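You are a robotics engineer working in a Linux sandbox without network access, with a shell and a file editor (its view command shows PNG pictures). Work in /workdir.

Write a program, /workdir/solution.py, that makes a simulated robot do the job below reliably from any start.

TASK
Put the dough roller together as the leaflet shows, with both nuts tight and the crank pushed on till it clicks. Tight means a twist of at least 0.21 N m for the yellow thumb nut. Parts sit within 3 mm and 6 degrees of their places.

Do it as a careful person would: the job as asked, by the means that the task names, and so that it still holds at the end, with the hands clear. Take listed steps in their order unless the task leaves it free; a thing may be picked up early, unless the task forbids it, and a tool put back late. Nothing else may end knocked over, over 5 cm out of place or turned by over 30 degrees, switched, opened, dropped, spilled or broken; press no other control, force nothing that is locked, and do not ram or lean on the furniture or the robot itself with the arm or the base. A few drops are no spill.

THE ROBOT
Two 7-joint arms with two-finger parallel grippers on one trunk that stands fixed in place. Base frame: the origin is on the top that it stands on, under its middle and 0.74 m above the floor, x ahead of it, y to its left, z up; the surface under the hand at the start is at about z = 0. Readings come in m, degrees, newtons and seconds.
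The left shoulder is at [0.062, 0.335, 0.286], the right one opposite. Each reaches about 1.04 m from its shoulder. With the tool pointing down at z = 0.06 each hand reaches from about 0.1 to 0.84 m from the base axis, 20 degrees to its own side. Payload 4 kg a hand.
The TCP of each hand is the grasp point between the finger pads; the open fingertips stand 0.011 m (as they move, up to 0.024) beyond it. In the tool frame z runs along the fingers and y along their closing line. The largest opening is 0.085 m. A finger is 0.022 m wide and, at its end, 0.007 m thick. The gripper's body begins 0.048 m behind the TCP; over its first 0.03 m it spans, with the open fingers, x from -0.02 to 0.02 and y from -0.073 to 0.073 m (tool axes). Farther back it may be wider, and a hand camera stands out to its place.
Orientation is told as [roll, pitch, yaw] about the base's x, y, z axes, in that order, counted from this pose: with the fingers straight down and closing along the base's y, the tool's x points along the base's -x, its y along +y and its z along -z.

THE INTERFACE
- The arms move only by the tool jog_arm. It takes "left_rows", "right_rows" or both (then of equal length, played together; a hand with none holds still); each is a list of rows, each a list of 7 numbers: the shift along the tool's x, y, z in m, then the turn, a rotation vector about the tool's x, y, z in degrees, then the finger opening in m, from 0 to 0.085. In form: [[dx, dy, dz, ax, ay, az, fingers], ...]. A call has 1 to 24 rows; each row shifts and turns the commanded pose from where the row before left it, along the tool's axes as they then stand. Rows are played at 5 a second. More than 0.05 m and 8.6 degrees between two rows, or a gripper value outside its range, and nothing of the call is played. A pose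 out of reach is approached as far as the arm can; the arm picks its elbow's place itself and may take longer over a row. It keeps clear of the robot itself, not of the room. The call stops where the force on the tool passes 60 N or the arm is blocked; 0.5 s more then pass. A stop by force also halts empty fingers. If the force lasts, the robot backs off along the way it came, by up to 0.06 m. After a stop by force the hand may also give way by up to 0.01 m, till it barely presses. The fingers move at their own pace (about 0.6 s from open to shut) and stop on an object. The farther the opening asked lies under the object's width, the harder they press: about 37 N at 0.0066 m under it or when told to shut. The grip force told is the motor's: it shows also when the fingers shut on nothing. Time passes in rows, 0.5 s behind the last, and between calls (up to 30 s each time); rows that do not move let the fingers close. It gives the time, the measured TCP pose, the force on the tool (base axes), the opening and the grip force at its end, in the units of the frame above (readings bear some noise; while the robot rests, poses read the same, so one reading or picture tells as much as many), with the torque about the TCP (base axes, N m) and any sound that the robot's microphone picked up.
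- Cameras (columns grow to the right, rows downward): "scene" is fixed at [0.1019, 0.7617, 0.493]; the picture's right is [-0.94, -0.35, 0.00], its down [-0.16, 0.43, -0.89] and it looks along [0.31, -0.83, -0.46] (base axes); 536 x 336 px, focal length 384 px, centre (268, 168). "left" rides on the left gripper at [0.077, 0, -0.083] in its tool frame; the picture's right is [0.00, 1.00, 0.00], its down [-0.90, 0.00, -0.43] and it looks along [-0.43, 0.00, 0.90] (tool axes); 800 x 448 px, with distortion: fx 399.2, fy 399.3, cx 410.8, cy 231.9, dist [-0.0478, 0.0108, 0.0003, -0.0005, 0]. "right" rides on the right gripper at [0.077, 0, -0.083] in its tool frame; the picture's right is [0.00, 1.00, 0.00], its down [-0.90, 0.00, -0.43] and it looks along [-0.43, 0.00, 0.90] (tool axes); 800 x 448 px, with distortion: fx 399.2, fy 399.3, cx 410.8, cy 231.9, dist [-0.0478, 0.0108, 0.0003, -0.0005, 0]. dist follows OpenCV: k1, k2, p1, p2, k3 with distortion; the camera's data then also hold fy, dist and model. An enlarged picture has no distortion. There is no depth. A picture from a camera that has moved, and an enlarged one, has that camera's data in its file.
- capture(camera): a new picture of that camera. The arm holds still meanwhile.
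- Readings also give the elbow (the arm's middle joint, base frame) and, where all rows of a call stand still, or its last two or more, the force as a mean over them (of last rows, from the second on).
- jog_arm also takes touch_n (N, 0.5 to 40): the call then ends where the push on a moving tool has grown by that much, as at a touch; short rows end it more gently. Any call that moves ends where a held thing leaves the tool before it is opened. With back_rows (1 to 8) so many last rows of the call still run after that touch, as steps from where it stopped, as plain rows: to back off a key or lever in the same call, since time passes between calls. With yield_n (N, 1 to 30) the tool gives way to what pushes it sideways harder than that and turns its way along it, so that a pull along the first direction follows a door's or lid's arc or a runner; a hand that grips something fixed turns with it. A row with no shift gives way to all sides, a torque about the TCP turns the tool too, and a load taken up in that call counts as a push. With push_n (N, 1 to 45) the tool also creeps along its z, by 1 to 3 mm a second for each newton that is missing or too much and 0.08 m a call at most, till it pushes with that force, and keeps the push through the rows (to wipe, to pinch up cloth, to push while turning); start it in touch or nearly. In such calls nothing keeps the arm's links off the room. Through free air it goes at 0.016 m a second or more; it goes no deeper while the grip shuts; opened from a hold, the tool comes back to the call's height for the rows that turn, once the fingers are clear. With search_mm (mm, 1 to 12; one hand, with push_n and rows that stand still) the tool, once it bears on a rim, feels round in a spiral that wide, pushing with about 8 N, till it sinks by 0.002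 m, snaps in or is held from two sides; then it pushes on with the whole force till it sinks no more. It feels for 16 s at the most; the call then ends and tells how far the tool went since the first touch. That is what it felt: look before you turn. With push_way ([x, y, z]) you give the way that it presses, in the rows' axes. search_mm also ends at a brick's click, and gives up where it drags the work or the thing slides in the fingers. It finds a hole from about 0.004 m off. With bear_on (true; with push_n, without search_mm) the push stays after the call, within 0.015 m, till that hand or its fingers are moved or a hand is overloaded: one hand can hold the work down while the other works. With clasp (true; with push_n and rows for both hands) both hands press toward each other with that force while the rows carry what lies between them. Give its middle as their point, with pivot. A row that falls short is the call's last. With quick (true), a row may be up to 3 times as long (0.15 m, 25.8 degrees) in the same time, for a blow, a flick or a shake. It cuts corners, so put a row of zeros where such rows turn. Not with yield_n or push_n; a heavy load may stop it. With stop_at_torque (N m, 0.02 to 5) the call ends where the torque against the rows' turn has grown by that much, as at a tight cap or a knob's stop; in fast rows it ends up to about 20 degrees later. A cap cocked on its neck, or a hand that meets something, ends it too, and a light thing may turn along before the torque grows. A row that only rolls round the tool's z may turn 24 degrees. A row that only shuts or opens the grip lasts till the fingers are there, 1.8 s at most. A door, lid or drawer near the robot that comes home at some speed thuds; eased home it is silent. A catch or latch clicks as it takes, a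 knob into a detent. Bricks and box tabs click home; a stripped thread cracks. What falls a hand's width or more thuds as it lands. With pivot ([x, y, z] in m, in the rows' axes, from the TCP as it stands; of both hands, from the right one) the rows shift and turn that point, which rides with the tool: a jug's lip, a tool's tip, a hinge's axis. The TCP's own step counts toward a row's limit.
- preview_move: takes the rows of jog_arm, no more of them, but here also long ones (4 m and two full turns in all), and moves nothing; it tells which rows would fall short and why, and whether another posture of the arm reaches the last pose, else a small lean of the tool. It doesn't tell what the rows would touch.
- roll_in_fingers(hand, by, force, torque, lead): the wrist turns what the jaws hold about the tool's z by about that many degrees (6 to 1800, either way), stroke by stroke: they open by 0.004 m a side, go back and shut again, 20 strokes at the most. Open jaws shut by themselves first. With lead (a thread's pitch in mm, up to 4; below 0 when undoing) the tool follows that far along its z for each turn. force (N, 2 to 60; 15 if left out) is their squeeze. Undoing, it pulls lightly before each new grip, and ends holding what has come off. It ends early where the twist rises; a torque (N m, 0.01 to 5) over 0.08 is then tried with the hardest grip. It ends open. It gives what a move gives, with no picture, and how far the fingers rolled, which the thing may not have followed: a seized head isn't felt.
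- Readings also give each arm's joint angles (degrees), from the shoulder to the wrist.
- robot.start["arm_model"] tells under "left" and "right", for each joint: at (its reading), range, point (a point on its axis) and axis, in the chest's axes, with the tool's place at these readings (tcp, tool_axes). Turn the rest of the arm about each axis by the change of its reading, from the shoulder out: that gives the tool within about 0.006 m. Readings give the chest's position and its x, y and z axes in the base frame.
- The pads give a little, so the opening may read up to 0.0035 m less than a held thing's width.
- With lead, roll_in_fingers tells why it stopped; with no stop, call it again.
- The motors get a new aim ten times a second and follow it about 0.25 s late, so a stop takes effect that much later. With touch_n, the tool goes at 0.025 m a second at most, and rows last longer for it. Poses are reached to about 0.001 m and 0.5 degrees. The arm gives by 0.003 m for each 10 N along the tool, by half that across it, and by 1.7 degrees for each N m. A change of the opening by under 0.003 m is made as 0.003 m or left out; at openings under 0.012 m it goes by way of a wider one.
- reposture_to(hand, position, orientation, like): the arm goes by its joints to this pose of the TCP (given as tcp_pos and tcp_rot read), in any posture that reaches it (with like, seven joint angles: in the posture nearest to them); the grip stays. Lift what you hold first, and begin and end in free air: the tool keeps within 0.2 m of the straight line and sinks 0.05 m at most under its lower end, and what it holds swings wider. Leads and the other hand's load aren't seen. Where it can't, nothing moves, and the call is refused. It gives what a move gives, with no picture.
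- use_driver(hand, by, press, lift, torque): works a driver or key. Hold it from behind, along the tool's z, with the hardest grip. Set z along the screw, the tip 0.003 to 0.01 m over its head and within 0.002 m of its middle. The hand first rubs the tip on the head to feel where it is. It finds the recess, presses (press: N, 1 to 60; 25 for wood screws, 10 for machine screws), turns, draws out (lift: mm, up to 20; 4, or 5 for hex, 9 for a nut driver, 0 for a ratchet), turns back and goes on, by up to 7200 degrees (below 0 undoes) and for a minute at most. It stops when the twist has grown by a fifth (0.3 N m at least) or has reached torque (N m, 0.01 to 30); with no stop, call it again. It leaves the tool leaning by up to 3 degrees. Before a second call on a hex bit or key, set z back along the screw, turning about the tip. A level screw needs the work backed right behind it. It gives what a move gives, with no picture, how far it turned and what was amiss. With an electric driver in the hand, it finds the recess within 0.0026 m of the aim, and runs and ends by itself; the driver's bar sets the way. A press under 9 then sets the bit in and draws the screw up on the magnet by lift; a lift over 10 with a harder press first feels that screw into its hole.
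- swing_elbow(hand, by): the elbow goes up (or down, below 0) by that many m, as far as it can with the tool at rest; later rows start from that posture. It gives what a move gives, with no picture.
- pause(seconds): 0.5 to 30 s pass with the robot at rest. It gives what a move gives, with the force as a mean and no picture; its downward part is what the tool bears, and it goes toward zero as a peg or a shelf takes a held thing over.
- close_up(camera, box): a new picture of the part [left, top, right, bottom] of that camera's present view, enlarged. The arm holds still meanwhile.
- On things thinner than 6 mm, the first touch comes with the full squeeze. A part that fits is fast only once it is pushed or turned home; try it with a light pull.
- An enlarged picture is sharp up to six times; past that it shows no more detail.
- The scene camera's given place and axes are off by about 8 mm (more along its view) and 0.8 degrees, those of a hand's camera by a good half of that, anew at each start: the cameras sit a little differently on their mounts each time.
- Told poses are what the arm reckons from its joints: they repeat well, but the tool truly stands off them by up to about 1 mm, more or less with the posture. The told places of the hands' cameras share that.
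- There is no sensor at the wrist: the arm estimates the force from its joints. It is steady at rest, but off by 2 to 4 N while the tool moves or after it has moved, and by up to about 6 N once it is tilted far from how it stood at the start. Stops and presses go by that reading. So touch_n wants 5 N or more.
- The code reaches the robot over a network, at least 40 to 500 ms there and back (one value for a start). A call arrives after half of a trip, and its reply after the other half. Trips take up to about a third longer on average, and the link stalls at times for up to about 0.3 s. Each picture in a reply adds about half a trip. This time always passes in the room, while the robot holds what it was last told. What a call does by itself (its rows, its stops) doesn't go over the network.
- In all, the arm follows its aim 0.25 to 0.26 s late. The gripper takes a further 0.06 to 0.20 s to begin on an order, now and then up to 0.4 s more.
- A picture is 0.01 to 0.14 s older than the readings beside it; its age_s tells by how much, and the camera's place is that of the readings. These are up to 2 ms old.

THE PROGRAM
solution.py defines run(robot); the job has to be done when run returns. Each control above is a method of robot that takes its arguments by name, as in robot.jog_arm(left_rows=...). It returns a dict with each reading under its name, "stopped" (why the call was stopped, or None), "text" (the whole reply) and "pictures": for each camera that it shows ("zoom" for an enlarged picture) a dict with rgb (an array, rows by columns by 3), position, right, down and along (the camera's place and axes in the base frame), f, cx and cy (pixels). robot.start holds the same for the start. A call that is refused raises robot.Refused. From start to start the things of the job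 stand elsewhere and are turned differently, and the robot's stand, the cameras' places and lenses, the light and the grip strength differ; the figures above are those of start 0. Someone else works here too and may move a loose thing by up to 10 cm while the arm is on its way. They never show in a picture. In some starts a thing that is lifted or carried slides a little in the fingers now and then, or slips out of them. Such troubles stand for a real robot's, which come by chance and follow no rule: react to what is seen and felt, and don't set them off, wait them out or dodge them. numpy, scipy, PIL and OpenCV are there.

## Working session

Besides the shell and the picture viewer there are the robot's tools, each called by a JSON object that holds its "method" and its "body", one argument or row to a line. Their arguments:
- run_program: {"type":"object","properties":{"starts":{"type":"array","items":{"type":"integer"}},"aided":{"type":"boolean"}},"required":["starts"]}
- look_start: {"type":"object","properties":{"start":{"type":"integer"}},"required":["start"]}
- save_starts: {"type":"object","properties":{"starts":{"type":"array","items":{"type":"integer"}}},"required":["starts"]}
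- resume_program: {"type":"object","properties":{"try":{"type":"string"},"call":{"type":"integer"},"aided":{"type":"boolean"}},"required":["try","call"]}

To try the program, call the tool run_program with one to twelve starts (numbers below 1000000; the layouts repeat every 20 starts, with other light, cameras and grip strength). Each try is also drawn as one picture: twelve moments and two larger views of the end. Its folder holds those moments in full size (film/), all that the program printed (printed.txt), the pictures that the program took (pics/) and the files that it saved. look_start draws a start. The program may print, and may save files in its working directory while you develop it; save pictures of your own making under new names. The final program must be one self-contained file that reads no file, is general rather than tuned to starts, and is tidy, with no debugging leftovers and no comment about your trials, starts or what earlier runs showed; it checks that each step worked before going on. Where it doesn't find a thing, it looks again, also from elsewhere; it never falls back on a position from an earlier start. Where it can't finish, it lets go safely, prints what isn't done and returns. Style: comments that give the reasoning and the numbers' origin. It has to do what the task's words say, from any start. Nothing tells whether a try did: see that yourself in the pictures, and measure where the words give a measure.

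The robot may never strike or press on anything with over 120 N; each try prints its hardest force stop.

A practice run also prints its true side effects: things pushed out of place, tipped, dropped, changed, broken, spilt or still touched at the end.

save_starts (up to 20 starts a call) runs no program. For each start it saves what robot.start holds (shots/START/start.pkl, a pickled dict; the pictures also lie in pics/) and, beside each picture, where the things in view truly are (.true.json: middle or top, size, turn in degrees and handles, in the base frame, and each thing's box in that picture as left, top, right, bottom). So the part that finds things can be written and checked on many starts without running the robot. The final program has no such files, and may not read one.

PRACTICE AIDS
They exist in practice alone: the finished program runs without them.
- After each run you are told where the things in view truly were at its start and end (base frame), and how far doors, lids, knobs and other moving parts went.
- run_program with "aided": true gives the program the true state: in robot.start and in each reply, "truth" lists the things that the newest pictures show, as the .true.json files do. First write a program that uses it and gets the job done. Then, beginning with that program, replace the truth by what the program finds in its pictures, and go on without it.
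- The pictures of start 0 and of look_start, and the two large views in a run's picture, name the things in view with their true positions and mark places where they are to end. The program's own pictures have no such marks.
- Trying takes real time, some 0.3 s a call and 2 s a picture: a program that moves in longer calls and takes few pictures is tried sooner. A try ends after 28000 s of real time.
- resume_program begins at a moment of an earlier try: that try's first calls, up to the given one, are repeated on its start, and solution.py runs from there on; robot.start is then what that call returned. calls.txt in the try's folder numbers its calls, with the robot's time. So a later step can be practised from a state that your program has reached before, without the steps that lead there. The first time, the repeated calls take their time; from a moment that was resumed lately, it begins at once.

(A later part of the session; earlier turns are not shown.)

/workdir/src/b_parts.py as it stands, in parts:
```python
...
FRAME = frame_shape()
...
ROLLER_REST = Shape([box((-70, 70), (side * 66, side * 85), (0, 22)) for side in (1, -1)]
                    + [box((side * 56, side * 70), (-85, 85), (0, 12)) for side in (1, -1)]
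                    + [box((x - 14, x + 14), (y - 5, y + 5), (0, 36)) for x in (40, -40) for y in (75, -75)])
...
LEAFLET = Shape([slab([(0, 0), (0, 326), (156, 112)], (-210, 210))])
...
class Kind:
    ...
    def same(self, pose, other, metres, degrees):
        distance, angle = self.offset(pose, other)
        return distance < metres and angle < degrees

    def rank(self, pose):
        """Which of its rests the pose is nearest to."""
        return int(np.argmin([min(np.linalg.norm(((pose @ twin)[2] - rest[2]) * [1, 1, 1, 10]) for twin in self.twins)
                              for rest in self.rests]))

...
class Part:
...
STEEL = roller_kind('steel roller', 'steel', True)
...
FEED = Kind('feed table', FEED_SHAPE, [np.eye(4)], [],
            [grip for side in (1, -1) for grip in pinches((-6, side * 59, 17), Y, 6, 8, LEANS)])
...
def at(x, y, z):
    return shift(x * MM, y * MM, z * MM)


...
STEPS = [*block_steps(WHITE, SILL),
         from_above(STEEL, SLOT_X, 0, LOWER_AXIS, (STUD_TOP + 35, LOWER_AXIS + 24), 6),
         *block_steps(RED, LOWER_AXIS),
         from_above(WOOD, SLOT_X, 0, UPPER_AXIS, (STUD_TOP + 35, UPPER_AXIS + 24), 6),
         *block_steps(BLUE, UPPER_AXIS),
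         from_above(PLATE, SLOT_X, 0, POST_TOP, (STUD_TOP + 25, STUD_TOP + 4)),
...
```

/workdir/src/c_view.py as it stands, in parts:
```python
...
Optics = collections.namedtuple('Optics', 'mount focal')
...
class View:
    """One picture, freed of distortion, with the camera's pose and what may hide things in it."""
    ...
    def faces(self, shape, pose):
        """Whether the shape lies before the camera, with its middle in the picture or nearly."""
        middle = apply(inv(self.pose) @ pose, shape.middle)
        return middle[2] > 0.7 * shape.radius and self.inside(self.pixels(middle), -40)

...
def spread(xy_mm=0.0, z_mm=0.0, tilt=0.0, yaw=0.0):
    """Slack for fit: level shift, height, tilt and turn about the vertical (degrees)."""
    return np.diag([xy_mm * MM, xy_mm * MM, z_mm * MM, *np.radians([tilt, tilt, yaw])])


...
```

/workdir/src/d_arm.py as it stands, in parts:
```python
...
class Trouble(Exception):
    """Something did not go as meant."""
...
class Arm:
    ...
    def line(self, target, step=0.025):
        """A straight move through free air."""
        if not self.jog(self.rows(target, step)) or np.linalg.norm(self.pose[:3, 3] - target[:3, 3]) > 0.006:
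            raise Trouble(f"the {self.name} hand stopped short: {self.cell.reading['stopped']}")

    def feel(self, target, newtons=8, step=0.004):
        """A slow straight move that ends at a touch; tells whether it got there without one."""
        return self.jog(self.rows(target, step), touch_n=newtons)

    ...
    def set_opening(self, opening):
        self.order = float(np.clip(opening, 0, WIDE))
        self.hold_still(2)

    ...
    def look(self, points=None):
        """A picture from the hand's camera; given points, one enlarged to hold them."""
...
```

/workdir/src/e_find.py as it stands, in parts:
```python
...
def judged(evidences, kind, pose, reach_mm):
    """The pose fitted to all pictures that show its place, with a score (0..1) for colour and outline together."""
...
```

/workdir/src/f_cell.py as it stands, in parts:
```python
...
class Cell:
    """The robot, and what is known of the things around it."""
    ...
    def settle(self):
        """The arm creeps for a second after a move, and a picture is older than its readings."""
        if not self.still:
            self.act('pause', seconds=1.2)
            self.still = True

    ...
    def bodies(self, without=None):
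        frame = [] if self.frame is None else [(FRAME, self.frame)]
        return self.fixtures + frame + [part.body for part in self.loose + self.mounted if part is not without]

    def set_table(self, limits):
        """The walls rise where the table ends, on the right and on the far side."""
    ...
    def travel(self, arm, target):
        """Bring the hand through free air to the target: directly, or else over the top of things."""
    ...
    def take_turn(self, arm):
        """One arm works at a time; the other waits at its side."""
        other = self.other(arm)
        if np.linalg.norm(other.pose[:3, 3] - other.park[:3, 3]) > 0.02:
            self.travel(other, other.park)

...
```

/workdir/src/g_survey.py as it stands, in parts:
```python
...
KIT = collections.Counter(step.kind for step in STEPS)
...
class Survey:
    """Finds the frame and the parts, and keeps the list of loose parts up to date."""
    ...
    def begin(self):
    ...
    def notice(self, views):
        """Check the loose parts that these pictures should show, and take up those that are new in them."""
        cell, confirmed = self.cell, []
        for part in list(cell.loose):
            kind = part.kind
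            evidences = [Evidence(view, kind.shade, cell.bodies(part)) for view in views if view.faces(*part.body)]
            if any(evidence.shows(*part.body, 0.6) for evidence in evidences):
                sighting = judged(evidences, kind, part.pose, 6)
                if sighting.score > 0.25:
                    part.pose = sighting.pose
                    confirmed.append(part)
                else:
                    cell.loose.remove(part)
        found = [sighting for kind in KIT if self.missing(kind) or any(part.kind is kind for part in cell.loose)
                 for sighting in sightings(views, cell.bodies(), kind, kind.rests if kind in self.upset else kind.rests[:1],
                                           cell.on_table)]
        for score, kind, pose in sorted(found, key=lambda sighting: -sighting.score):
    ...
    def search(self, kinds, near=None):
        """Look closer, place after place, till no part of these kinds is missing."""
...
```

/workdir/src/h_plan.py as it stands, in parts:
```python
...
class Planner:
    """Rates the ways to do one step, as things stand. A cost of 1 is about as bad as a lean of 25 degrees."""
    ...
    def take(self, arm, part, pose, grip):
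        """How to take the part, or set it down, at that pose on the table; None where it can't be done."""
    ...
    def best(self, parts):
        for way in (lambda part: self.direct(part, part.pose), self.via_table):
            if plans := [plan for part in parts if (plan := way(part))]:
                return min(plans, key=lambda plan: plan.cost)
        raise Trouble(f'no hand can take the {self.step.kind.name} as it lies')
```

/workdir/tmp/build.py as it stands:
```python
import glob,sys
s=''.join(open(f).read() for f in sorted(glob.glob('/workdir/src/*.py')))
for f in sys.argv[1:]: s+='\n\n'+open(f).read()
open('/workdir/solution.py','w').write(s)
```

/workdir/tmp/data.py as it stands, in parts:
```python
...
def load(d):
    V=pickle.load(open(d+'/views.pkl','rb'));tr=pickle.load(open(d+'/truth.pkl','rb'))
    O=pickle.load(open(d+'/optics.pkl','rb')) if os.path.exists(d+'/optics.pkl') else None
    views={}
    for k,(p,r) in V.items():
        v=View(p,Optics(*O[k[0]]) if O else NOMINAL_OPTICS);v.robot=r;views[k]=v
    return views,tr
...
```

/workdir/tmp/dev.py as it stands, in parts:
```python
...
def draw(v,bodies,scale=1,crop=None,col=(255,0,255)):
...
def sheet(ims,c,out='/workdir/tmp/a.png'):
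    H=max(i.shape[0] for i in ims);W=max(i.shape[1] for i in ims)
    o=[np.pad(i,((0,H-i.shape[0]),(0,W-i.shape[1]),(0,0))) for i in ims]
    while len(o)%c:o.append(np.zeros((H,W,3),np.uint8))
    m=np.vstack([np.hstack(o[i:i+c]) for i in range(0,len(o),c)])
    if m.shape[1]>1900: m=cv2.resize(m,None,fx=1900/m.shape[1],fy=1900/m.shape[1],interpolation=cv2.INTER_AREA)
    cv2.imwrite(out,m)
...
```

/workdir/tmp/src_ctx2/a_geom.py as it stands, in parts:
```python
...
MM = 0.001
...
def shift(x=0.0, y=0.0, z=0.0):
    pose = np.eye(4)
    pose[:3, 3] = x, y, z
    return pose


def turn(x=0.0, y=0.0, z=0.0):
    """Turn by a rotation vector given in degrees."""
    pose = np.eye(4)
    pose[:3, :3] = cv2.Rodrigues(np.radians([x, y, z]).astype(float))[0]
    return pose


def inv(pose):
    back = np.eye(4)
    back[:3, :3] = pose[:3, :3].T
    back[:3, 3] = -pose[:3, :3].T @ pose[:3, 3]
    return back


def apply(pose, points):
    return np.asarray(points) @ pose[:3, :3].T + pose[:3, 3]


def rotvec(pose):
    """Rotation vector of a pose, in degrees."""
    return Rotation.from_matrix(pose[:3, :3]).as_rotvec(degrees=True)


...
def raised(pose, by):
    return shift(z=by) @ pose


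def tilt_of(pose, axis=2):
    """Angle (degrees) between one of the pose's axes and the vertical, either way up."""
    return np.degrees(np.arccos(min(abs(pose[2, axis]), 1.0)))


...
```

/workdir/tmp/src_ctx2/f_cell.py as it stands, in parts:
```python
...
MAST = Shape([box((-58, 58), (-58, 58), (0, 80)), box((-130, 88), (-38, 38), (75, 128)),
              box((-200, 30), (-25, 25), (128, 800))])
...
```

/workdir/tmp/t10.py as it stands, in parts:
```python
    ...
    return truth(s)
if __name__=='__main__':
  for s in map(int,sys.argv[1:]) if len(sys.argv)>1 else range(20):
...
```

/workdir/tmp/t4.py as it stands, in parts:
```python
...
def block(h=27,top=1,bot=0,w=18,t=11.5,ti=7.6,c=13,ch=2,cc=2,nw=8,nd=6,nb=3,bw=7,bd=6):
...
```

```bash
cd /workdir; python3 - <<'E'
def sub(f,a,b,n=1):
    s=open(f).read(); assert a in s,(f,a); open(f,'w').write(s.replace(a,b,n))
f='src/d_arm.py'
sub(f,'''    def feel(self, target''','''    def home_in(self, target):
        """A short exact move. Friction leaves the hand up to a millimetre off its aim, so the rest is made up for."""
        for _ in range(4):
            self.line(target, 0.01)
            self.cell.settle()
            if np.linalg.norm(self.pose[:3, 3] - target[:3, 3]) < 0.45 * MM:
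                break

    def feel(self, target''')
f='src/g_survey.py'
sub(f,'''                sighting = judged(evidences, kind, part.pose, 6)
''','''                # From afar the feed table and the steel roller look much the same either way round.
                middle = shift(*part.middle)
                poses = [part.pose] + [middle @ turn(z=180) @ inv(middle) @ part.pose] * (kind in (FEED, STEEL))
                sighting = max((judged(evidences, kind, pose, 6) for pose in poses), key=lambda sighting: sighting.score)
''')
E
cat > src/i_hand.py <<'E'


# ---------------------------------------------------------------- taking and placing

class Moved(Trouble):
    """The part is no longer where it was seen."""


def grip_slack(tool, pose, mm, degrees):
    """Slack for fit: the pads hold a part flat between them, so it can only slide and swivel in their plane."""
    shifts, turns = tool[:3, :3] * [mm * MM, 0.4 * MM, mm * MM], tool[:3, :3] * np.radians([0.5, degrees, 0.5])
    return np.block([[shifts, np.cross(turns.T, pose[:3, 3] - tool[:3, 3]).T], [np.zeros((3, 3)), turns]])


class Handling:
    """One part's way from the table to its seat."""

    def __init__(self, survey, step, plan):
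        self.survey, self.cell, self.step, self.plan = survey, survey.cell, step, plan
        self.arm, self.part, self.grip = plan.take.arm, plan.take.part, plan.take.grip
        self.kind = self.part.kind
        self.frame = self.cell.frame

    def pick(self):
        cell, arm, part, grip = self.cell, self.arm, self.part, self.grip
        planned = part.pose
        cell.take_turn(arm)
        arm.set_opening(grip.width + 2 * self.plan.take.clearance)
        cell.travel(arm, raised(planned @ grip.pose, HOVER))
        self.survey.notice([arm.look()])
        if part not in cell.loose or not self.kind.same(part.pose, planned, 0.005, 6):
            raise Moved(f'the {self.kind.name} lies otherwise than it seemed')
        tool = part.pose @ grip.pose
        arm.line(raised(tool, 0.045))
        if not arm.feel(tool, 10, 0.005):
            raise Trouble(f'the fingers met something beside the {self.kind.name}')
        arm.set_opening(0)
        self.check_grip()
        cell.loose.remove(part)
        arm.load, arm.held = part, inv(grip.pose)
        arm.line(raised(tool, HOVER + 0.01), 0.012)
        self.check_grip()
        self.see_load(arm.look(apply(arm.pose @ arm.held, self.kind.shape.corners)))

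    def check_grip(self):
        # The pads give by up to 3.5 mm.
        if not -0.0045 < self.arm.opening - self.grip.width < 0.002:
            raise Trouble(f'the {self.kind.name} is not between the fingers as meant')

    def see_load(self, view):
        """Measure how the part sits in the fingers."""
        arm, shape = self.arm, self.kind.shape
        view.screens = self.cell.bodies()
        tool = arm.pose
        pose, quality = fit([view], shape, tool @ arm.held, grip_slack(tool, tool @ arm.held, 2.5, 3), 4)
        arm.held = inv(tool) @ pose
        return quality

    def see_both(self):
        """The part and the frame in one picture, so that the camera's and the arm's errors are the same for both."""
        arm, cell = self.arm, self.cell
        pose = arm.pose @ arm.held
        corners = apply(pose, self.kind.shape.corners)
        view = arm.look(np.vstack([corners + [x, y, z] for x in (-0.02, 0.02) for y in (-0.02, 0.02) for z in (0, -0.03)]))
        self.check_grip()
        self.see_load(view)
        view.screens = [part.body for part in cell.mounted] + [(self.kind.shape, arm.pose @ arm.held)]
        frame, quality = fit([view], FRAME, self.frame, spread(2, 0.7, 0.1, 0.3), 4)
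        if quality > 0.3:
            self.frame = frame

    def tool_for(self, offset_mm):
        return self.frame @ at(*offset_mm) @ self.plan.goal @ inv(self.arm.held)

    def off_seat(self):
        """How far (mm, frame's axes) the held part is from its seat."""
        return ((inv(self.frame) @ self.arm.pose @ self.arm.held)[:3, 3] - self.plan.goal[:3, 3]) / MM

    def approach(self):
        first, *others = self.step.waypoints
        self.cell.travel(self.arm, self.tool_for(first))
        self.see_both()
        self.arm.home_in(self.tool_for(first))
        for waypoint in others:
            if not self.arm.feel(self.tool_for(waypoint), 10, 0.005):
                raise Trouble(f'the {self.kind.name} caught on its way in')
            self.see_both()
            self.arm.home_in(self.tool_for(waypoint))

    def lower(self):
        arm, slide = self.arm, self.plan.slide / MM
        arm.feel(self.tool_for((0, 0, slide or -2)), 10)
        self.check_grip()
        if self.off_seat()[2] > slide + 2.5:
            raise Trouble(f'the {self.kind.name} stuck on its way down')

    def let_go(self):
        arm = self.arm
        arm.set_opening(self.grip.width + 2 * RELEASE)
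        arm.load = None

    def mount(self):
        self.approach()
        self.lower()
        self.let_go()
        self.part.pose = self.cell.frame @ self.plan.goal
        self.cell.mounted.append(self.part)
        self.leave()

    def leave(self):
        for waypoint in self.step.waypoints[::-1]:
            self.arm.line(self.tool_for(waypoint), 0.012)

    def set_down(self):
        arm, part = self.arm, self.part
        self.cell.travel(arm, raised(self.plan.table_pose @ inv(arm.held), HOVER))
        self.check_grip()
        self.see_load(arm.look(apply(arm.pose @ arm.held, self.kind.shape.corners)))
        tool = self.plan.table_pose @ inv(arm.held)
        arm.line(raised(tool, 0.02))
        arm.feel(raised(tool, -0.002), 7, 0.003)
        self.let_go()
        part.pose = self.plan.table_pose
        self.cell.loose.append(part)
        arm.line(raised(tool, HOVER), 0.012)
        self.survey.notice([arm.look()])
E
cat > tmp/spy.py <<'E'
import pickle,base64,traceback,time as _time
np.set_printoptions(precision=2,suppress=True,linewidth=220)
def log(*a): open('log.txt','a').write(' '.join(map(str,a))+'\n')
SHAPES={k.name:k.shape for k in KIT};SHAPES.update(frame=FRAME,mast=MAST,leaflet=LEAFLET,rest=ROLLER_REST)
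KINDS={k.name:k for k in KIT};SNAME={id(v):k for k,v in SHAPES.items()}
_View=View.__init__;VIEWS=[]
def _init(self,picture,*a):
    _View(self,picture,*a); self.picture=picture; self.n=SPY.n
View.__init__=_init
class Spy:
    def __init__(s,r,n=0,start=None):
        global SPY;SPY=s
        s._r=r; s.n=n; s.truth=[]; s.start=start or r.start; s.Refused=r.Refused
    def __getattr__(s,n):
        f=getattr(s._r,n)
        def g(**k):
            try: r=f(**k)
            except s._r.Refused as e: log('REFUSED',n,e); s.n+=1; raise
            s.n+=1
            if 'truth' in r: s.truth=r['truth']
            h=k.get('hand') or ('left' if 'left_rows' in k else 'right' if 'right_rows' in k else None)
            ex={a:b for a,b in k.items() if a not in('hand','left_rows','right_rows','position','orientation','like')}
            if h and n!='preview_move':
                rows=k.get(h+'_rows')
                log(f'  #{s.n} t{r["time"]:.0f} {n[:3]} {h[0]}',len(rows) if rows else '',ex or '',(np.array(r[h+'_tcp_pos'])*1000).round(1),np.array(r[h+'_tcp_rot']),'F',np.array(r[h+'_contact_force']),'M',np.array(r[h+'_moment']),'w',round(r[h+'_grip_width']*1000,1),r[h+'_grip_force'],
                    {a:b for a,b in r.items() if b is not None and not a.startswith(('left_','right_','chest')) and a not in('time','text','pictures','truth')} or '')
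            if n in('capture','close_up'): log(f'  #{s.n} {n}',ex)
            s.last=r
            return r
        return g
def save_view(v,bodies,tag):
    p={a:b for a,b in v.picture.items() if a!='rgb'};p['jpg']=cv2.imencode('.jpg',v.picture['rgb'],[1,95])[1]
    with open('fits.pkl','ab') as f: pickle.dump(dict(n=v.n,tag=tag,picture=p,pose=v.pose,f=v.f,hue=v.table_hue,robot=v.robot.astype(np.float32),bodies=[(SNAME[id(a)],b) for a,b in bodies],screens=[(SNAME[id(a)],b) for a,b in v.screens]),f)
def state(cell):
    st={k:v for k,v in SPY.start.items() if k not in('pictures','truth')};st['pictures']={c:{a:b for a,b in p.items() if a!='rgb'} for c,p in SPY.start['pictures'].items()}
    return dict(n=SPY.n,start=st,frame=cell.frame,table=cell.table,fixtures=[(SNAME[id(a)],b) for a,b in cell.fixtures],loose=[(p.kind.name,p.pose) for p in cell.loose],mounted=[(p.kind.name,p.pose) for p in cell.mounted],arms=[(tuple(a.optics),a.table_hue,a.order) for a in cell.arms])
def snapshot(cell,tag):
    log('SNAP',tag,SPY.n)
    with open('states.pkl','ab') as f: pickle.dump((tag,state(cell)),f)
def restore(cell,st,reading):
    cell.reading=reading;cell.frame=st['frame'];cell.set_table(st['table']);cell.fixtures=[(SHAPES[a],b) for a,b in st['fixtures']]
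    cell.loose=[Part(KINDS[a],b) for a,b in st['loose']];cell.mounted=[Part(KINDS[a],b) for a,b in st['mounted']]
    for a,(o,h,r) in zip(cell.arms,st['arms']): a.optics,a.table_hue,a.order=Optics(*o),h,r
_fit=fit
def fit(views,shape,pose,slack,reach,count=300):
    out,q=_fit(views,shape,pose,slack,reach,count)
    if count==300 and reach<10:
        import sys
        log('    fit',sys._getframe(1).f_code.co_name,SNAME[id(shape)],'q',round(q,2),'moved',((out-pose)[:3,3]*1000),rotvec(out@inv(pose)))
        save_view(views[0],[(shape,out)],SNAME[id(shape)])
    return out,q
_notice=Survey.notice
def notice(self,views):
    before={id(p):(p.kind.name,p.middle) for p in self.cell.loose};t0=_time.process_time()
    r=_notice(self,views);now={id(p) for p in self.cell.loose}
    log('    notice',f'{_time.process_time()-t0:.1f}s','lost',[v for k,v in before.items() if k not in now],'new',[(p.kind.name,p.middle*1000,p.kind.rank(p.pose)) for p in self.cell.loose if id(p) not in before],'shifted',[(p.kind.name,(p.middle-before[id(p)][1])*1000) for p in r if id(p) in before and np.linalg.norm(p.middle-before[id(p)][1])>.002])
    for v in views: v.screens=[];save_view(v,[p.body for p in self.cell.loose],'notice')
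    return r
Survey.notice=notice
def logtruth(word):
    for t in SPY.truth:
        if word in t['name']: log('    TRUTH',t['name'],t['centre'],t['yaw'],t['tilt'])
E
cat > tmp/tail_a.py <<'E'
def run(robot):
    cell=Cell(Spy(robot));survey=Survey(cell)
    try:
        survey.begin();snapshot(cell,'s0')
        for i,step in enumerate(STEPS[:9]):
            failures=collections.Counter()
            for attempt in range(4):
                survey.search([step.kind])
                plan=Planner(cell,step,failures).best([p for p in cell.loose if p.kind is step.kind])
                log('PLAN',i,step.kind.name,plan.take.arm.name,round(plan.cost,1),plan.take.part.middle*1000,'tilt',round(tilt_of(plan.take.part.pose@plan.take.grip.pose)),'slide',plan.slide,'table' if plan.goal is None else '')
                h=Handling(survey,step,plan)
                try: h.pick()
                except Moved as e: log('MOVED',e);continue
                if plan.goal is None: h.set_down();continue
                h.mount();h.arm.look();logtruth(step.kind.name[:4]);break
            snapshot(cell,f's{i+1}')
    except Exception: log(traceback.format_exc())
E
cat > tmp/show.py <<'E'
# show.py rundir cols n1 n2 ... | -list
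from dev import *
KINDS={k.name:k for k in KIT}
SHAPES={k.name:k.shape for k in KIT};SHAPES.update(frame=FRAME,mast=MAST,leaflet=LEAFLET,rest=ROLLER_REST)
def records(d,name='fits.pkl'):
    out=[]
    with open(d+'/'+name,'rb') as f:
        while True:
            try: out.append(pickle.load(f))
            except EOFError: return out
def mkview(r):
    p=dict(r['picture']);p['rgb']=cv2.imdecode(p['jpg'],1);v=View(p);v.pose,v.f,v.table_hue,v.robot=r['pose'],r['f'],r['hue'],r['robot'].astype(float)
    v.screens=[(SHAPES[a],b) for a,b in r['screens']];return v
def overlay(rs,scale=1):
    im=None
    for i,r in enumerate(rs):
        v=mkview(r)
        if im is not None: v.rgb=im[:,:,::-1].astype(np.float32)
        im=draw(v,[(SHAPES[a],b) for a,b in r['bodies'] if v.faces(SHAPES[a],b) or a=='frame'],1,col=(0,255,255) if r['tag']=='frame' else (255,0,255))
    cv2.putText(im,str(rs[0]['n']),(3,18),0,.7,(0,255,0),2)
    return cv2.resize(im,None,fx=scale,fy=scale,interpolation=cv2.INTER_AREA) if scale!=1 else im
if __name__=='__main__':
    R=records(sys.argv[1]);cols=int(sys.argv[2]);ims=[]
    for n in sys.argv[3:]:
        rs=[r for r in R if r['n']==int(n)];last={r['tag']:r for r in rs}
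        ims.append(overlay(list(last.values())))
    sheet(ims,cols)
E
python3 tmp/build.py tmp/spy.py tmp/tail_a.py; python3 -c "import solution"
```

```text
(no output)
```

{"method": "run_program", "body": {
  "starts": [0,8,16,19],
  "aided": true
}}

```text
start 0: the program ran to its end; ended at 572 s after 326 calls; force stops 0; side effects: none; picture: runs/011_start0/film.png
truly, at the start (base frame, m): white bearing block middle [0.478, 0.048, 0.013], turned 60.0 degrees; white bearing block middle [0.141, -0.175, 0.013], turned 20.0 degrees; red bearing block middle [0.195, 0.188, 0.021], turned -136.0 degrees; red bearing block middle [0.42, -0.23, 0.021], turned -102.0 degrees; blue bearing block middle [0.274, 0.334, 0.015], turned 27.0 degrees; blue bearing block middle [0.419, -0.515, 0.015], turned 158.0 degrees; steel roller middle [0.403, 0.21, 0.034], turned 13.0 degrees; wooden roller middle [0.478, 0.242, 0.034], turned 13.0 degrees; top plate middle [0.298, -0.367, 0.015], turned 10.0 degrees; feed table middle [0.469, -0.094, 0.013], turned -115.0 degrees; crank middle [0.556, -0.252, 0.012], turned -9.0 degrees; yellow thumb nut middle [0.491, -0.495, 0.009], turned 108.0 degrees; yellow thumb nut middle [0.48, -0.222, 0.009], turned -86.0 degrees; dough roller frame middle [0.315, -0.04, 0.084], turned -90.0 degrees; roller rest middle [0.439, 0.233, 0.018], turned -77.0 degrees; leaflet middle [0.648, 0.027, 0.133], turned -89.0 degrees
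truly, at the end (base frame, m): white bearing block middle [0.335, 0.035, 0.063], turned 91.0 degrees; white bearing block middle [0.335, -0.115, 0.063], turned 90.0 degrees; red bearing block middle [0.335, -0.115, 0.098], turned 90.0 degrees; red bearing block middle [0.336, 0.035, 0.098], turned -90.0 degrees; blue bearing block middle [0.335, -0.115, 0.134], turned -89.0 degrees; blue bearing block middle [0.336, 0.035, 0.134], turned -90.0 degrees; steel roller middle [0.335, -0.055, 0.076], turned 1.0 degrees; wooden roller middle [0.336, -0.04, 0.119], turned 179.0 degrees; top plate middle [0.264, -0.436, 0.015], turned 13.0 degrees; feed table middle [0.469, -0.094, 0.013], turned -115.0 degrees; crank middle [0.556, -0.252, 0.012], turned -9.0 degrees; yellow thumb nut middle [0.491, -0.495, 0.009], turned 108.0 degrees; yellow thumb nut middle [0.48, -0.222, 0.009], turned -86.0 degrees; dough roller frame middle [0.315, -0.04, 0.084], turned -90.0 degrees

start 8: the program ran to its end; ended at 649 s after 371 calls; force stops 0; side effects: roller cover is still touched; picture: runs/011_start8/film.png
truly, at the start (base frame, m): white bearing block middle [0.489, 0.085, 0.013], turned -33.0 degrees; white bearing block middle [0.44, -0.037, 0.013], turned 98.0 degrees; red bearing block middle [0.112, 0.149, 0.021], turned 128.0 degrees; red bearing block middle [0.214, -0.405, 0.021], turned -82.0 degrees; blue bearing block middle [0.538, 0.362, 0.015], turned -82.0 degrees; blue bearing block middle [0.251, -0.172, 0.015], turned -53.0 degrees; steel roller middle [0.313, 0.231, 0.034], turned 15.0 degrees; wooden roller middle [0.387, 0.265, 0.034], turned 14.0 degrees; top plate middle [0.363, -0.245, 0.015], turned -86.0 degrees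; feed table middle [0.157, -0.105, 0.013], turned 67.0 degrees; crank middle [0.559, -0.301, 0.012], turned -25.0 degrees; yellow thumb nut middle [0.193, -0.266, 0.009], turned 141.0 degrees; yellow thumb nut middle [0.441, -0.135, 0.009], turned -126.0 degrees; leaflet middle [0.638, 0.036, 0.133], turned -90.0 degrees; dough roller frame middle [0.315, 0.01, 0.084], turned -90.0 degrees; roller rest middle [0.348, 0.255, 0.018], turned -76.0 degrees
truly, at the end (base frame, m): white bearing block middle [0.335, -0.065, 0.063], turned 90.0 degrees; red bearing block middle [0.335, -0.065, 0.098], turned 90.0 degrees; blue bearing block middle [0.335, -0.065, 0.134], turned 91.0 degrees; steel roller middle [0.335, -0.005, 0.076], turned 2.0 degrees; wooden roller middle [0.334, 0.01, 0.119], turned 180.0 degrees; top plate middle [0.335, 0.011, 0.165], turned -90.0 degrees; feed table middle [0.157, -0.105, 0.013], turned 67.0 degrees; crank middle [0.559, -0.301, 0.012], turned -25.0 degrees; yellow thumb nut middle [0.193, -0.266, 0.009], turned 141.0 degrees; yellow thumb nut middle [0.441, -0.135, 0.009], turned -126.0 degrees; dough roller frame middle [0.315, 0.01, 0.084], turned -90.0 degrees; roller rest middle [0.349, 0.255, 0.018], turned -75.0 degrees; leaflet middle [0.638, 0.036, 0.133], turned -90.0 degrees

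start 16: the program ran to its end; ended at 408 s after 222 calls; force stops 0; side effects: roller mid is still touched; picture: runs/011_start16/film.png
truly, at the start (base frame, m): white bearing block middle [0.483, 0.065, 0.013], turned 6.0 degrees; white bearing block middle [0.233, -0.106, 0.013], turned -157.0 degrees; red bearing block middle [0.191, 0.238, 0.021], turned -137.0 degrees; red bearing block middle [0.15, 0.129, 0.021], turned -41.0 degrees; blue bearing block middle [0.291, 0.513, 0.015], turned -47.0 degrees; blue bearing block middle [0.458, -0.367, 0.015], turned 84.0 degrees; steel roller middle [0.369, 0.375, 0.034], turned -1.0 degrees; wooden roller middle [0.449, 0.388, 0.034], turned -1.0 degrees; top plate middle [0.417, -0.107, 0.015], turned -169.0 degrees; feed table middle [0.245, -0.324, 0.013], turned 10.0 degrees; crank middle [0.399, -0.238, 0.012], turned -34.0 degrees; yellow thumb nut middle [0.137, -0.144, 0.009], turned 56.0 degrees; yellow thumb nut middle [0.406, -0.016, 0.009], turned -17.0 degrees; leaflet middle [0.639, 0.119, 0.133], turned -93.0 degrees; dough roller frame middle [0.315, 0.11, 0.084], turned -90.0 degrees; roller rest middle [0.409, 0.389, 0.018], turned -91.0 degrees
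truly, at the end (base frame, m): white bearing block middle [0.335, 0.035, 0.063], turned 89.0 degrees; white bearing block middle [0.335, 0.186, 0.063], turned -90.0 degrees; red bearing block middle [0.336, 0.035, 0.168], turned 90.0 degrees; red bearing block middle [0.335, 0.185, 0.098], turned -90.0 degrees; blue bearing block middle [0.291, 0.513, 0.015], turned -47.0 degrees; steel roller middle [0.335, 0.095, 0.076], turned 1.0 degrees; wooden roller middle [0.452, 0.389, 0.034], turned 0.0 degrees; top plate middle [0.417, -0.107, 0.015], turned -169.0 degrees; feed table middle [0.245, -0.324, 0.013], turned 10.0 degrees; crank middle [0.399, -0.238, 0.012], turned -34.0 degrees; yellow thumb nut middle [0.137, -0.144, 0.009], turned 56.0 degrees; yellow thumb nut middle [0.406, -0.016, 0.009], turned -17.0 degrees; dough roller frame middle [0.315, 0.11, 0.084], turned -90.0 degrees; leaflet middle [0.639, 0.119, 0.133], turned -93.0 degrees; roller rest middle [0.412, 0.389, 0.018], turned -90.0 degrees

start 19: the program ran to its end; ended at 296 s after 149 calls; force stops 0; side effects: roller steel is still touched; picture: runs/011_start19/film.png
truly, at the start (base frame, m): white bearing block middle [0.232, 0.204, 0.013], turned 104.0 degrees; white bearing block middle [0.482, 0.212, 0.013], turned 172.0 degrees; red bearing block middle [0.142, 0.227, 0.021], turned -175.0 degrees; red bearing block middle [0.379, -0.269, 0.021], turned 169.0 degrees; blue bearing block middle [0.234, 0.266, 0.015], turned 8.0 degrees; blue bearing block middle [0.173, -0.005, 0.015], turned 102.0 degrees; steel roller middle [0.377, 0.361, 0.034], turned -22.0 degrees; wooden roller middle [0.457, 0.344, 0.034], turned -22.0 degrees; top plate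 middle [0.228, -0.196, 0.015], turned -11.0 degrees; feed table middle [0.413, -0.155, 0.013], turned -107.0 degrees; crank middle [0.597, -0.214, 0.012], turned 35.0 degrees; yellow thumb nut middle [0.284, -0.078, 0.009], turned 111.0 degrees; yellow thumb nut middle [0.595, -0.335, 0.009], turned -13.0 degrees; dough roller frame middle [0.315, 0.06, 0.084], turned -90.0 degrees; leaflet middle [0.645, 0.063, 0.133], turned -90.0 degrees; roller rest middle [0.42, 0.36, 0.018], turned -112.0 degrees
truly, at the end (base frame, m): white bearing block middle [0.335, -0.016, 0.063], turned 90.0 degrees; white bearing block middle [0.336, 0.135, 0.063], turned -90.0 degrees; red bearing block middle [0.142, 0.227, 0.021], turned -175.0 degrees; red bearing block middle [0.379, -0.269, 0.021], turned 169.0 degrees; blue bearing block middle [0.234, 0.266, 0.015], turned 8.0 degrees; blue bearing block middle [0.173, -0.005, 0.015], turned 102.0 degrees; steel roller middle [0.335, 0.041, 0.094], turned -90.0 degrees; wooden roller middle [0.457, 0.344, 0.034], turned -22.0 degrees; top plate middle [0.228, -0.196, 0.015], turned -11.0 degrees; feed table middle [0.413, -0.155, 0.013], turned -107.0 degrees; crank middle [0.597, -0.214, 0.012], turned 35.0 degrees; yellow thumb nut middle [0.284, -0.078, 0.009], turned 111.0 degrees; yellow thumb nut middle [0.595, -0.335, 0.009], turned -13.0 degrees; dough roller frame middle [0.315, 0.06, 0.084], turned -90.0 degrees; leaflet middle [0.645, 0.063, 0.133], turned -90.0 degrees; roller rest middle [0.42, 0.36, 0.018], turned -112.0 degrees
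```

```bash
cd /workdir; for s in 0 8 16 19; do echo == $s; grep -E "PLAN|MOVED|Trouble|Error|SNAP" runs/011_start$s/log.txt | cut -c1-150 | grep -v SNAP; tail -1 runs/011_start$s/log.txt; done; sed -n '/SNAP s0/,/SNAP s1/p' runs/011_start0/log.txt | cut -c1-200
```

```text
== 0
PLAN 0 white block left 2.4 [477.04  48.52  13.3 ] tilt 0 slide 0.022 
PLAN 1 white block left 2.5 [ 141.01 -175.57   13.3 ] tilt 0 slide 0.022 
PLAN 2 steel roller left 0.8 [402.31 208.14  33.5 ] tilt 0 slide 0.0 
PLAN 3 red block right 0.8 [ 420.04 -229.68   21.4 ] tilt 0 slide 0.0 
PLAN 4 red block right 0.9 [192.84 187.24  21.4 ] tilt 0 slide 0.0 
PLAN 5 wooden roller left 0.9 [476.83 241.77  33.5 ] tilt 0 slide 0.0 
PLAN 6 blue block right 1.5 [ 420.48 -514.58   14.55] tilt 0 slide 0.01 
PLAN 7 blue block right 2.0 [272.12 334.71  14.55] tilt 10 slide 0.01 
PLAN 8 top plate right 1.9 [ 296.07 -366.42   16.25] tilt 20 slide 0.0 
    raise Trouble(f'the {self.kind.name} is not between the fingers as meant')
<run_path>.Trouble: the top plate is not between the fingers as meant

== 8
PLAN 0 white block left 2.3 [488.59  85.93  13.3 ] tilt 0 slide 0.022 
PLAN 1 white block right 2.3 [439.65 -36.86  13.3 ] tilt 0 slide 0.022 
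PLAN 2 steel roller right 1.1 [312.8  232.75  33.5 ] tilt 0 slide 0.0 
PLAN 3 red block right 1.0 [110.19 148.2   21.4 ] tilt 0 slide 0.0 
PLAN 4 red block right 3.5 [ 214.69 -405.64   21.4 ] tilt 20 slide 0.0 
PLAN 5 wooden roller left 0.8 [387.37 265.39  33.5 ] tilt 0 slide 0.0 
PLAN 6 blue block left 1.5 [537.55 362.35  14.55] tilt 0 slide 0.01 
PLAN 7 blue block left 1.7 [ 251.37 -171.66   14.55] tilt 0 slide 0.01 
PLAN 8 top plate left 1.1 [ 363.08 -245.21   16.25] tilt 0 slide 0.0 
    raise Trouble(f'the {self.kind.name} stuck on its way down')
<run_path>.Trouble: the top plate stuck on its way down

== 16
PLAN 0 white block left 2.2 [ 232.71 -105.15   13.3 ] tilt 0 slide 0.022 
PLAN 1 white block left 2.4 [483.14  63.94  13.3 ] tilt 0 slide 0.022 
PLAN 2 steel roller left 1.7 [373.31 374.58  33.5 ] tilt 0 slide 0.0 
PLAN 3 red block right 1.1 [148.62 128.75  21.4 ] tilt 0 slide 0.0 
PLAN 4 red block right 1.4 [189.37 238.19  21.4 ] tilt 10 slide 0.0 
    raise Trouble(f'the {self.kind.name} stuck on its way down')
<run_path>.Trouble: the red block stuck on its way down

== 19
PLAN 0 white block left 2.2 [483.27 213.58  13.3 ] tilt 0 slide 0.022 
PLAN 1 white block right 3.4 [234.37 203.53  13.3 ] tilt 0 slide 0.022 
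PLAN 2 steel roller left 0.9 [378.79 362.54  33.5 ] tilt 0 slide 0.0 
    raise Trouble(f'the {self.kind.name} stuck on its way down')
<run_path>.Trouble: the steel roller stuck on its way down

SNAP s0 52
PLAN 0 white block left 2.4 [477.04  48.52  13.3 ] tilt 0 slide 0.022 
  #53 t121 jog l 2  [367.6 -10.2 307.7] [   0.1    0.1 -145.6] F [ 1.1 -1.  -0.6] M [ 0.12  0.12 -0.15] w 43.2 0.0 {"left joints allow a turn about the tool's z of": [310.0, -100.0]}
  #54 t126 rep l   [476.7  48.5 105.5] [  0.1  -0.1 149.2] F [-0.1  1.1 -0.3] M [ 0.01 -0.19 -0.01] w 43.2 0.1 
  #56 capture {'camera': 'left'}
    notice 0.2s lost [] new [] shifted []
  #57 t129 jog l 2  [478.9  47.1  80.6] [  0.   -0.1 149.2] F [0.5 0.5 0.7] M [-0.18 -0.03  0.02] w 43.2 0.0 {"left joints allow a turn about the tool's z of": [230.0, -220.0]}
  #58 t131 jog l 9 {'touch_n': 10} [478.   47.7  35.2] [  0.1  -0.1 149.2] F [ 0.  -0.3  1.1] M [-0.05  0.01  0.07] w 43.2 0.1 {"left joints allow a turn about the tool's z of": [230.0, -220.0]}
  #59 t132 jog l 2  [477.7  47.8  35.4] [ -0.3   0.2 149.1] F [ 1.5 -0.4  0.5] M [-0.11  0.14 -0.06] w 23.1 36.9 {"left joints allow a turn about the tool's z of": [230.0, -220.0]}
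  #60 t135 jog l 7  [478.3  47.3 116.2] [  0.    0.1 149.5] F [ 1.8 -1.1 -1. ] M [ 0.09  0.23 -0.08] w 23.1 37.2 {"left joints allow a turn about the tool's z of": [230.0, -220.0]}
  #62 close_up {'camera': 'left', 'box': [294, 243, 527, 373]}
    fit see_load white block q 0.77 moved [ 1.2  -0.98  1.44] [-0.89 -0.98  0.07]
  #63 t138 jog l 3  [478.7  47.9 180.4] [  0.    0.1 149.5] F [ 1.9 -0.9 -0.3] M [ 0.17  0.36 -0.1 ] w 23.1 36.6 {"left joints allow a turn about the tool's z of": [230.0, -220.0]}
  #64 t141 rep l   [334.1  34.1 213.7] [ -0.3  -1.6 179.8] F [ 2.4  0.9 -0.1] M [0.01 0.42 0.03] w 23.1 36.7 
  #66 close_up {'camera': 'left', 'box': [178, 157, 644, 417]}
    fit see_load white block q 0.74 moved [ 0.21 -0.2   0.29] [-0.07  0.14  0.1 ]
    fit see_both frame q 0.72 moved [ 0.17 -0.56  1.16] [0.02 0.01 0.04]
  #67 t144 jog l 1  [334.   35.2 215. ] [ -0.5  -1.1 179.8] F [2.8 0.6 0.2] M [0.02 0.46 0.11] w 23.1 37.0 {"left joints allow a turn about the tool's z of": [290.0, -140.0]}
  #69 t146 jog l 1  [333.8  34.2 214.5] [  0.   -1.  179.8] F [ 1.9  0.  -0.1] M [0.12 0.3  0.16] w 23.1 37.4 {"left joints allow a turn about the tool's z of": [290.0, -200.0]}
  #71 t150 jog l 6 {'touch_n': 10} [333.8  34.4 186.8] [ -0.6  -1.2 179.8] F [ 1.   0.5 -0.6] M [0.06 0.14 0.11] w 23.1 36.5 {"left joints allow a turn about the tool's z of": [290.0, -200.0]}
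  #73 close_up {'camera': 'left', 'box': [179, 156, 644, 416]}
    fit see_load white block q 0.72 moved [-0.07 -0.03 -0.21] [-0.01 -0.06  0.01]
    fit see_both frame q 0.7 moved [0.02 0.21 0.73] [0.02 0.   0.03]
  #74 t153 jog l 1  [333.8  34.3 187.9] [ -0.5  -1.2 179.8] F [ 1.2  0.3 -0.1] M [0.07 0.14 0.05] w 23.1 36.8 {"left joints allow a turn about the tool's z of": [290.0, -200.0]}
  #76 t155 jog l 1  [333.8  34.4 187.8] [ -0.5  -1.2 179.8] F [1.3 0.3 0. ] M [0.07 0.17 0.05] w 23.1 36.9 {"left joints allow a turn about the tool's z of": [290.0, -200.0]}
  #78 t158 jog l 1  [334.6  34.5 188.6] [  -0.1   -1.  -179.8] F [1.7 0.8 0.2] M [-0.02  0.15  0.03] w 23.1 36.3 {"left joints allow a turn about the tool's z of": [290.0, -200.0]}
  #80 t160 jog l 1  [334.2  35.4 188.2] [  -0.2   -1.1 -179.9] F [ 1.2  0.8 -0.3] M [-0.07  0.07  0.02] w 23.1 36.6 {"left joints allow a turn about the tool's z of": [290.0, -200.0]}
  #82 t167 jog l 21 {'touch_n': 10} [334.6  34.1 106.8] [ -0.4  -1.3 179.8] F [4.7 1.2 0.7] M [ 0.   -0.01 -0.02] w 23.1 36.3 {"left joints allow a turn about the tool's z of": [280.0, -190.0]}
  #83 t168 jog l 2  [333.7  33.8 106.7] [ -0.4  -1.3 179.8] F [2.2 0.7 0.3] M [ 0.02  0.26 -0.1 ] w 31.5 0.0 {"left joints allow a turn about the tool's z of": [280.0, -190.0]}
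  #84 t170 jog l 7  [335.3  34.5 188.8] [ -0.4  -1.3 179.8] F [ 1.1 -1.  -0.2] M [ 0.16  0.16 -0.19] w 31.5 0.0 {"left joints allow a turn about the tool's z of": [290.0, -200.0]}
  #85 t172 jog l 3  [333.9  34.6 214.7] [ -0.4  -1.2 179.8] F [-0.4 -0.7 -0.4] M [ 0.19 -0.04 -0.09] w 31.5 0.1 {"left joints allow a turn about the tool's z of": [290.0, -200.0]}
  #87 capture {'camera': 'left'}
    TRUTH white bearing block [0.335, 0.035, 0.063] 91.0 0
    TRUTH white bearing block [0.141, -0.175, 0.013] 20.0 0
SNAP s1 87
```

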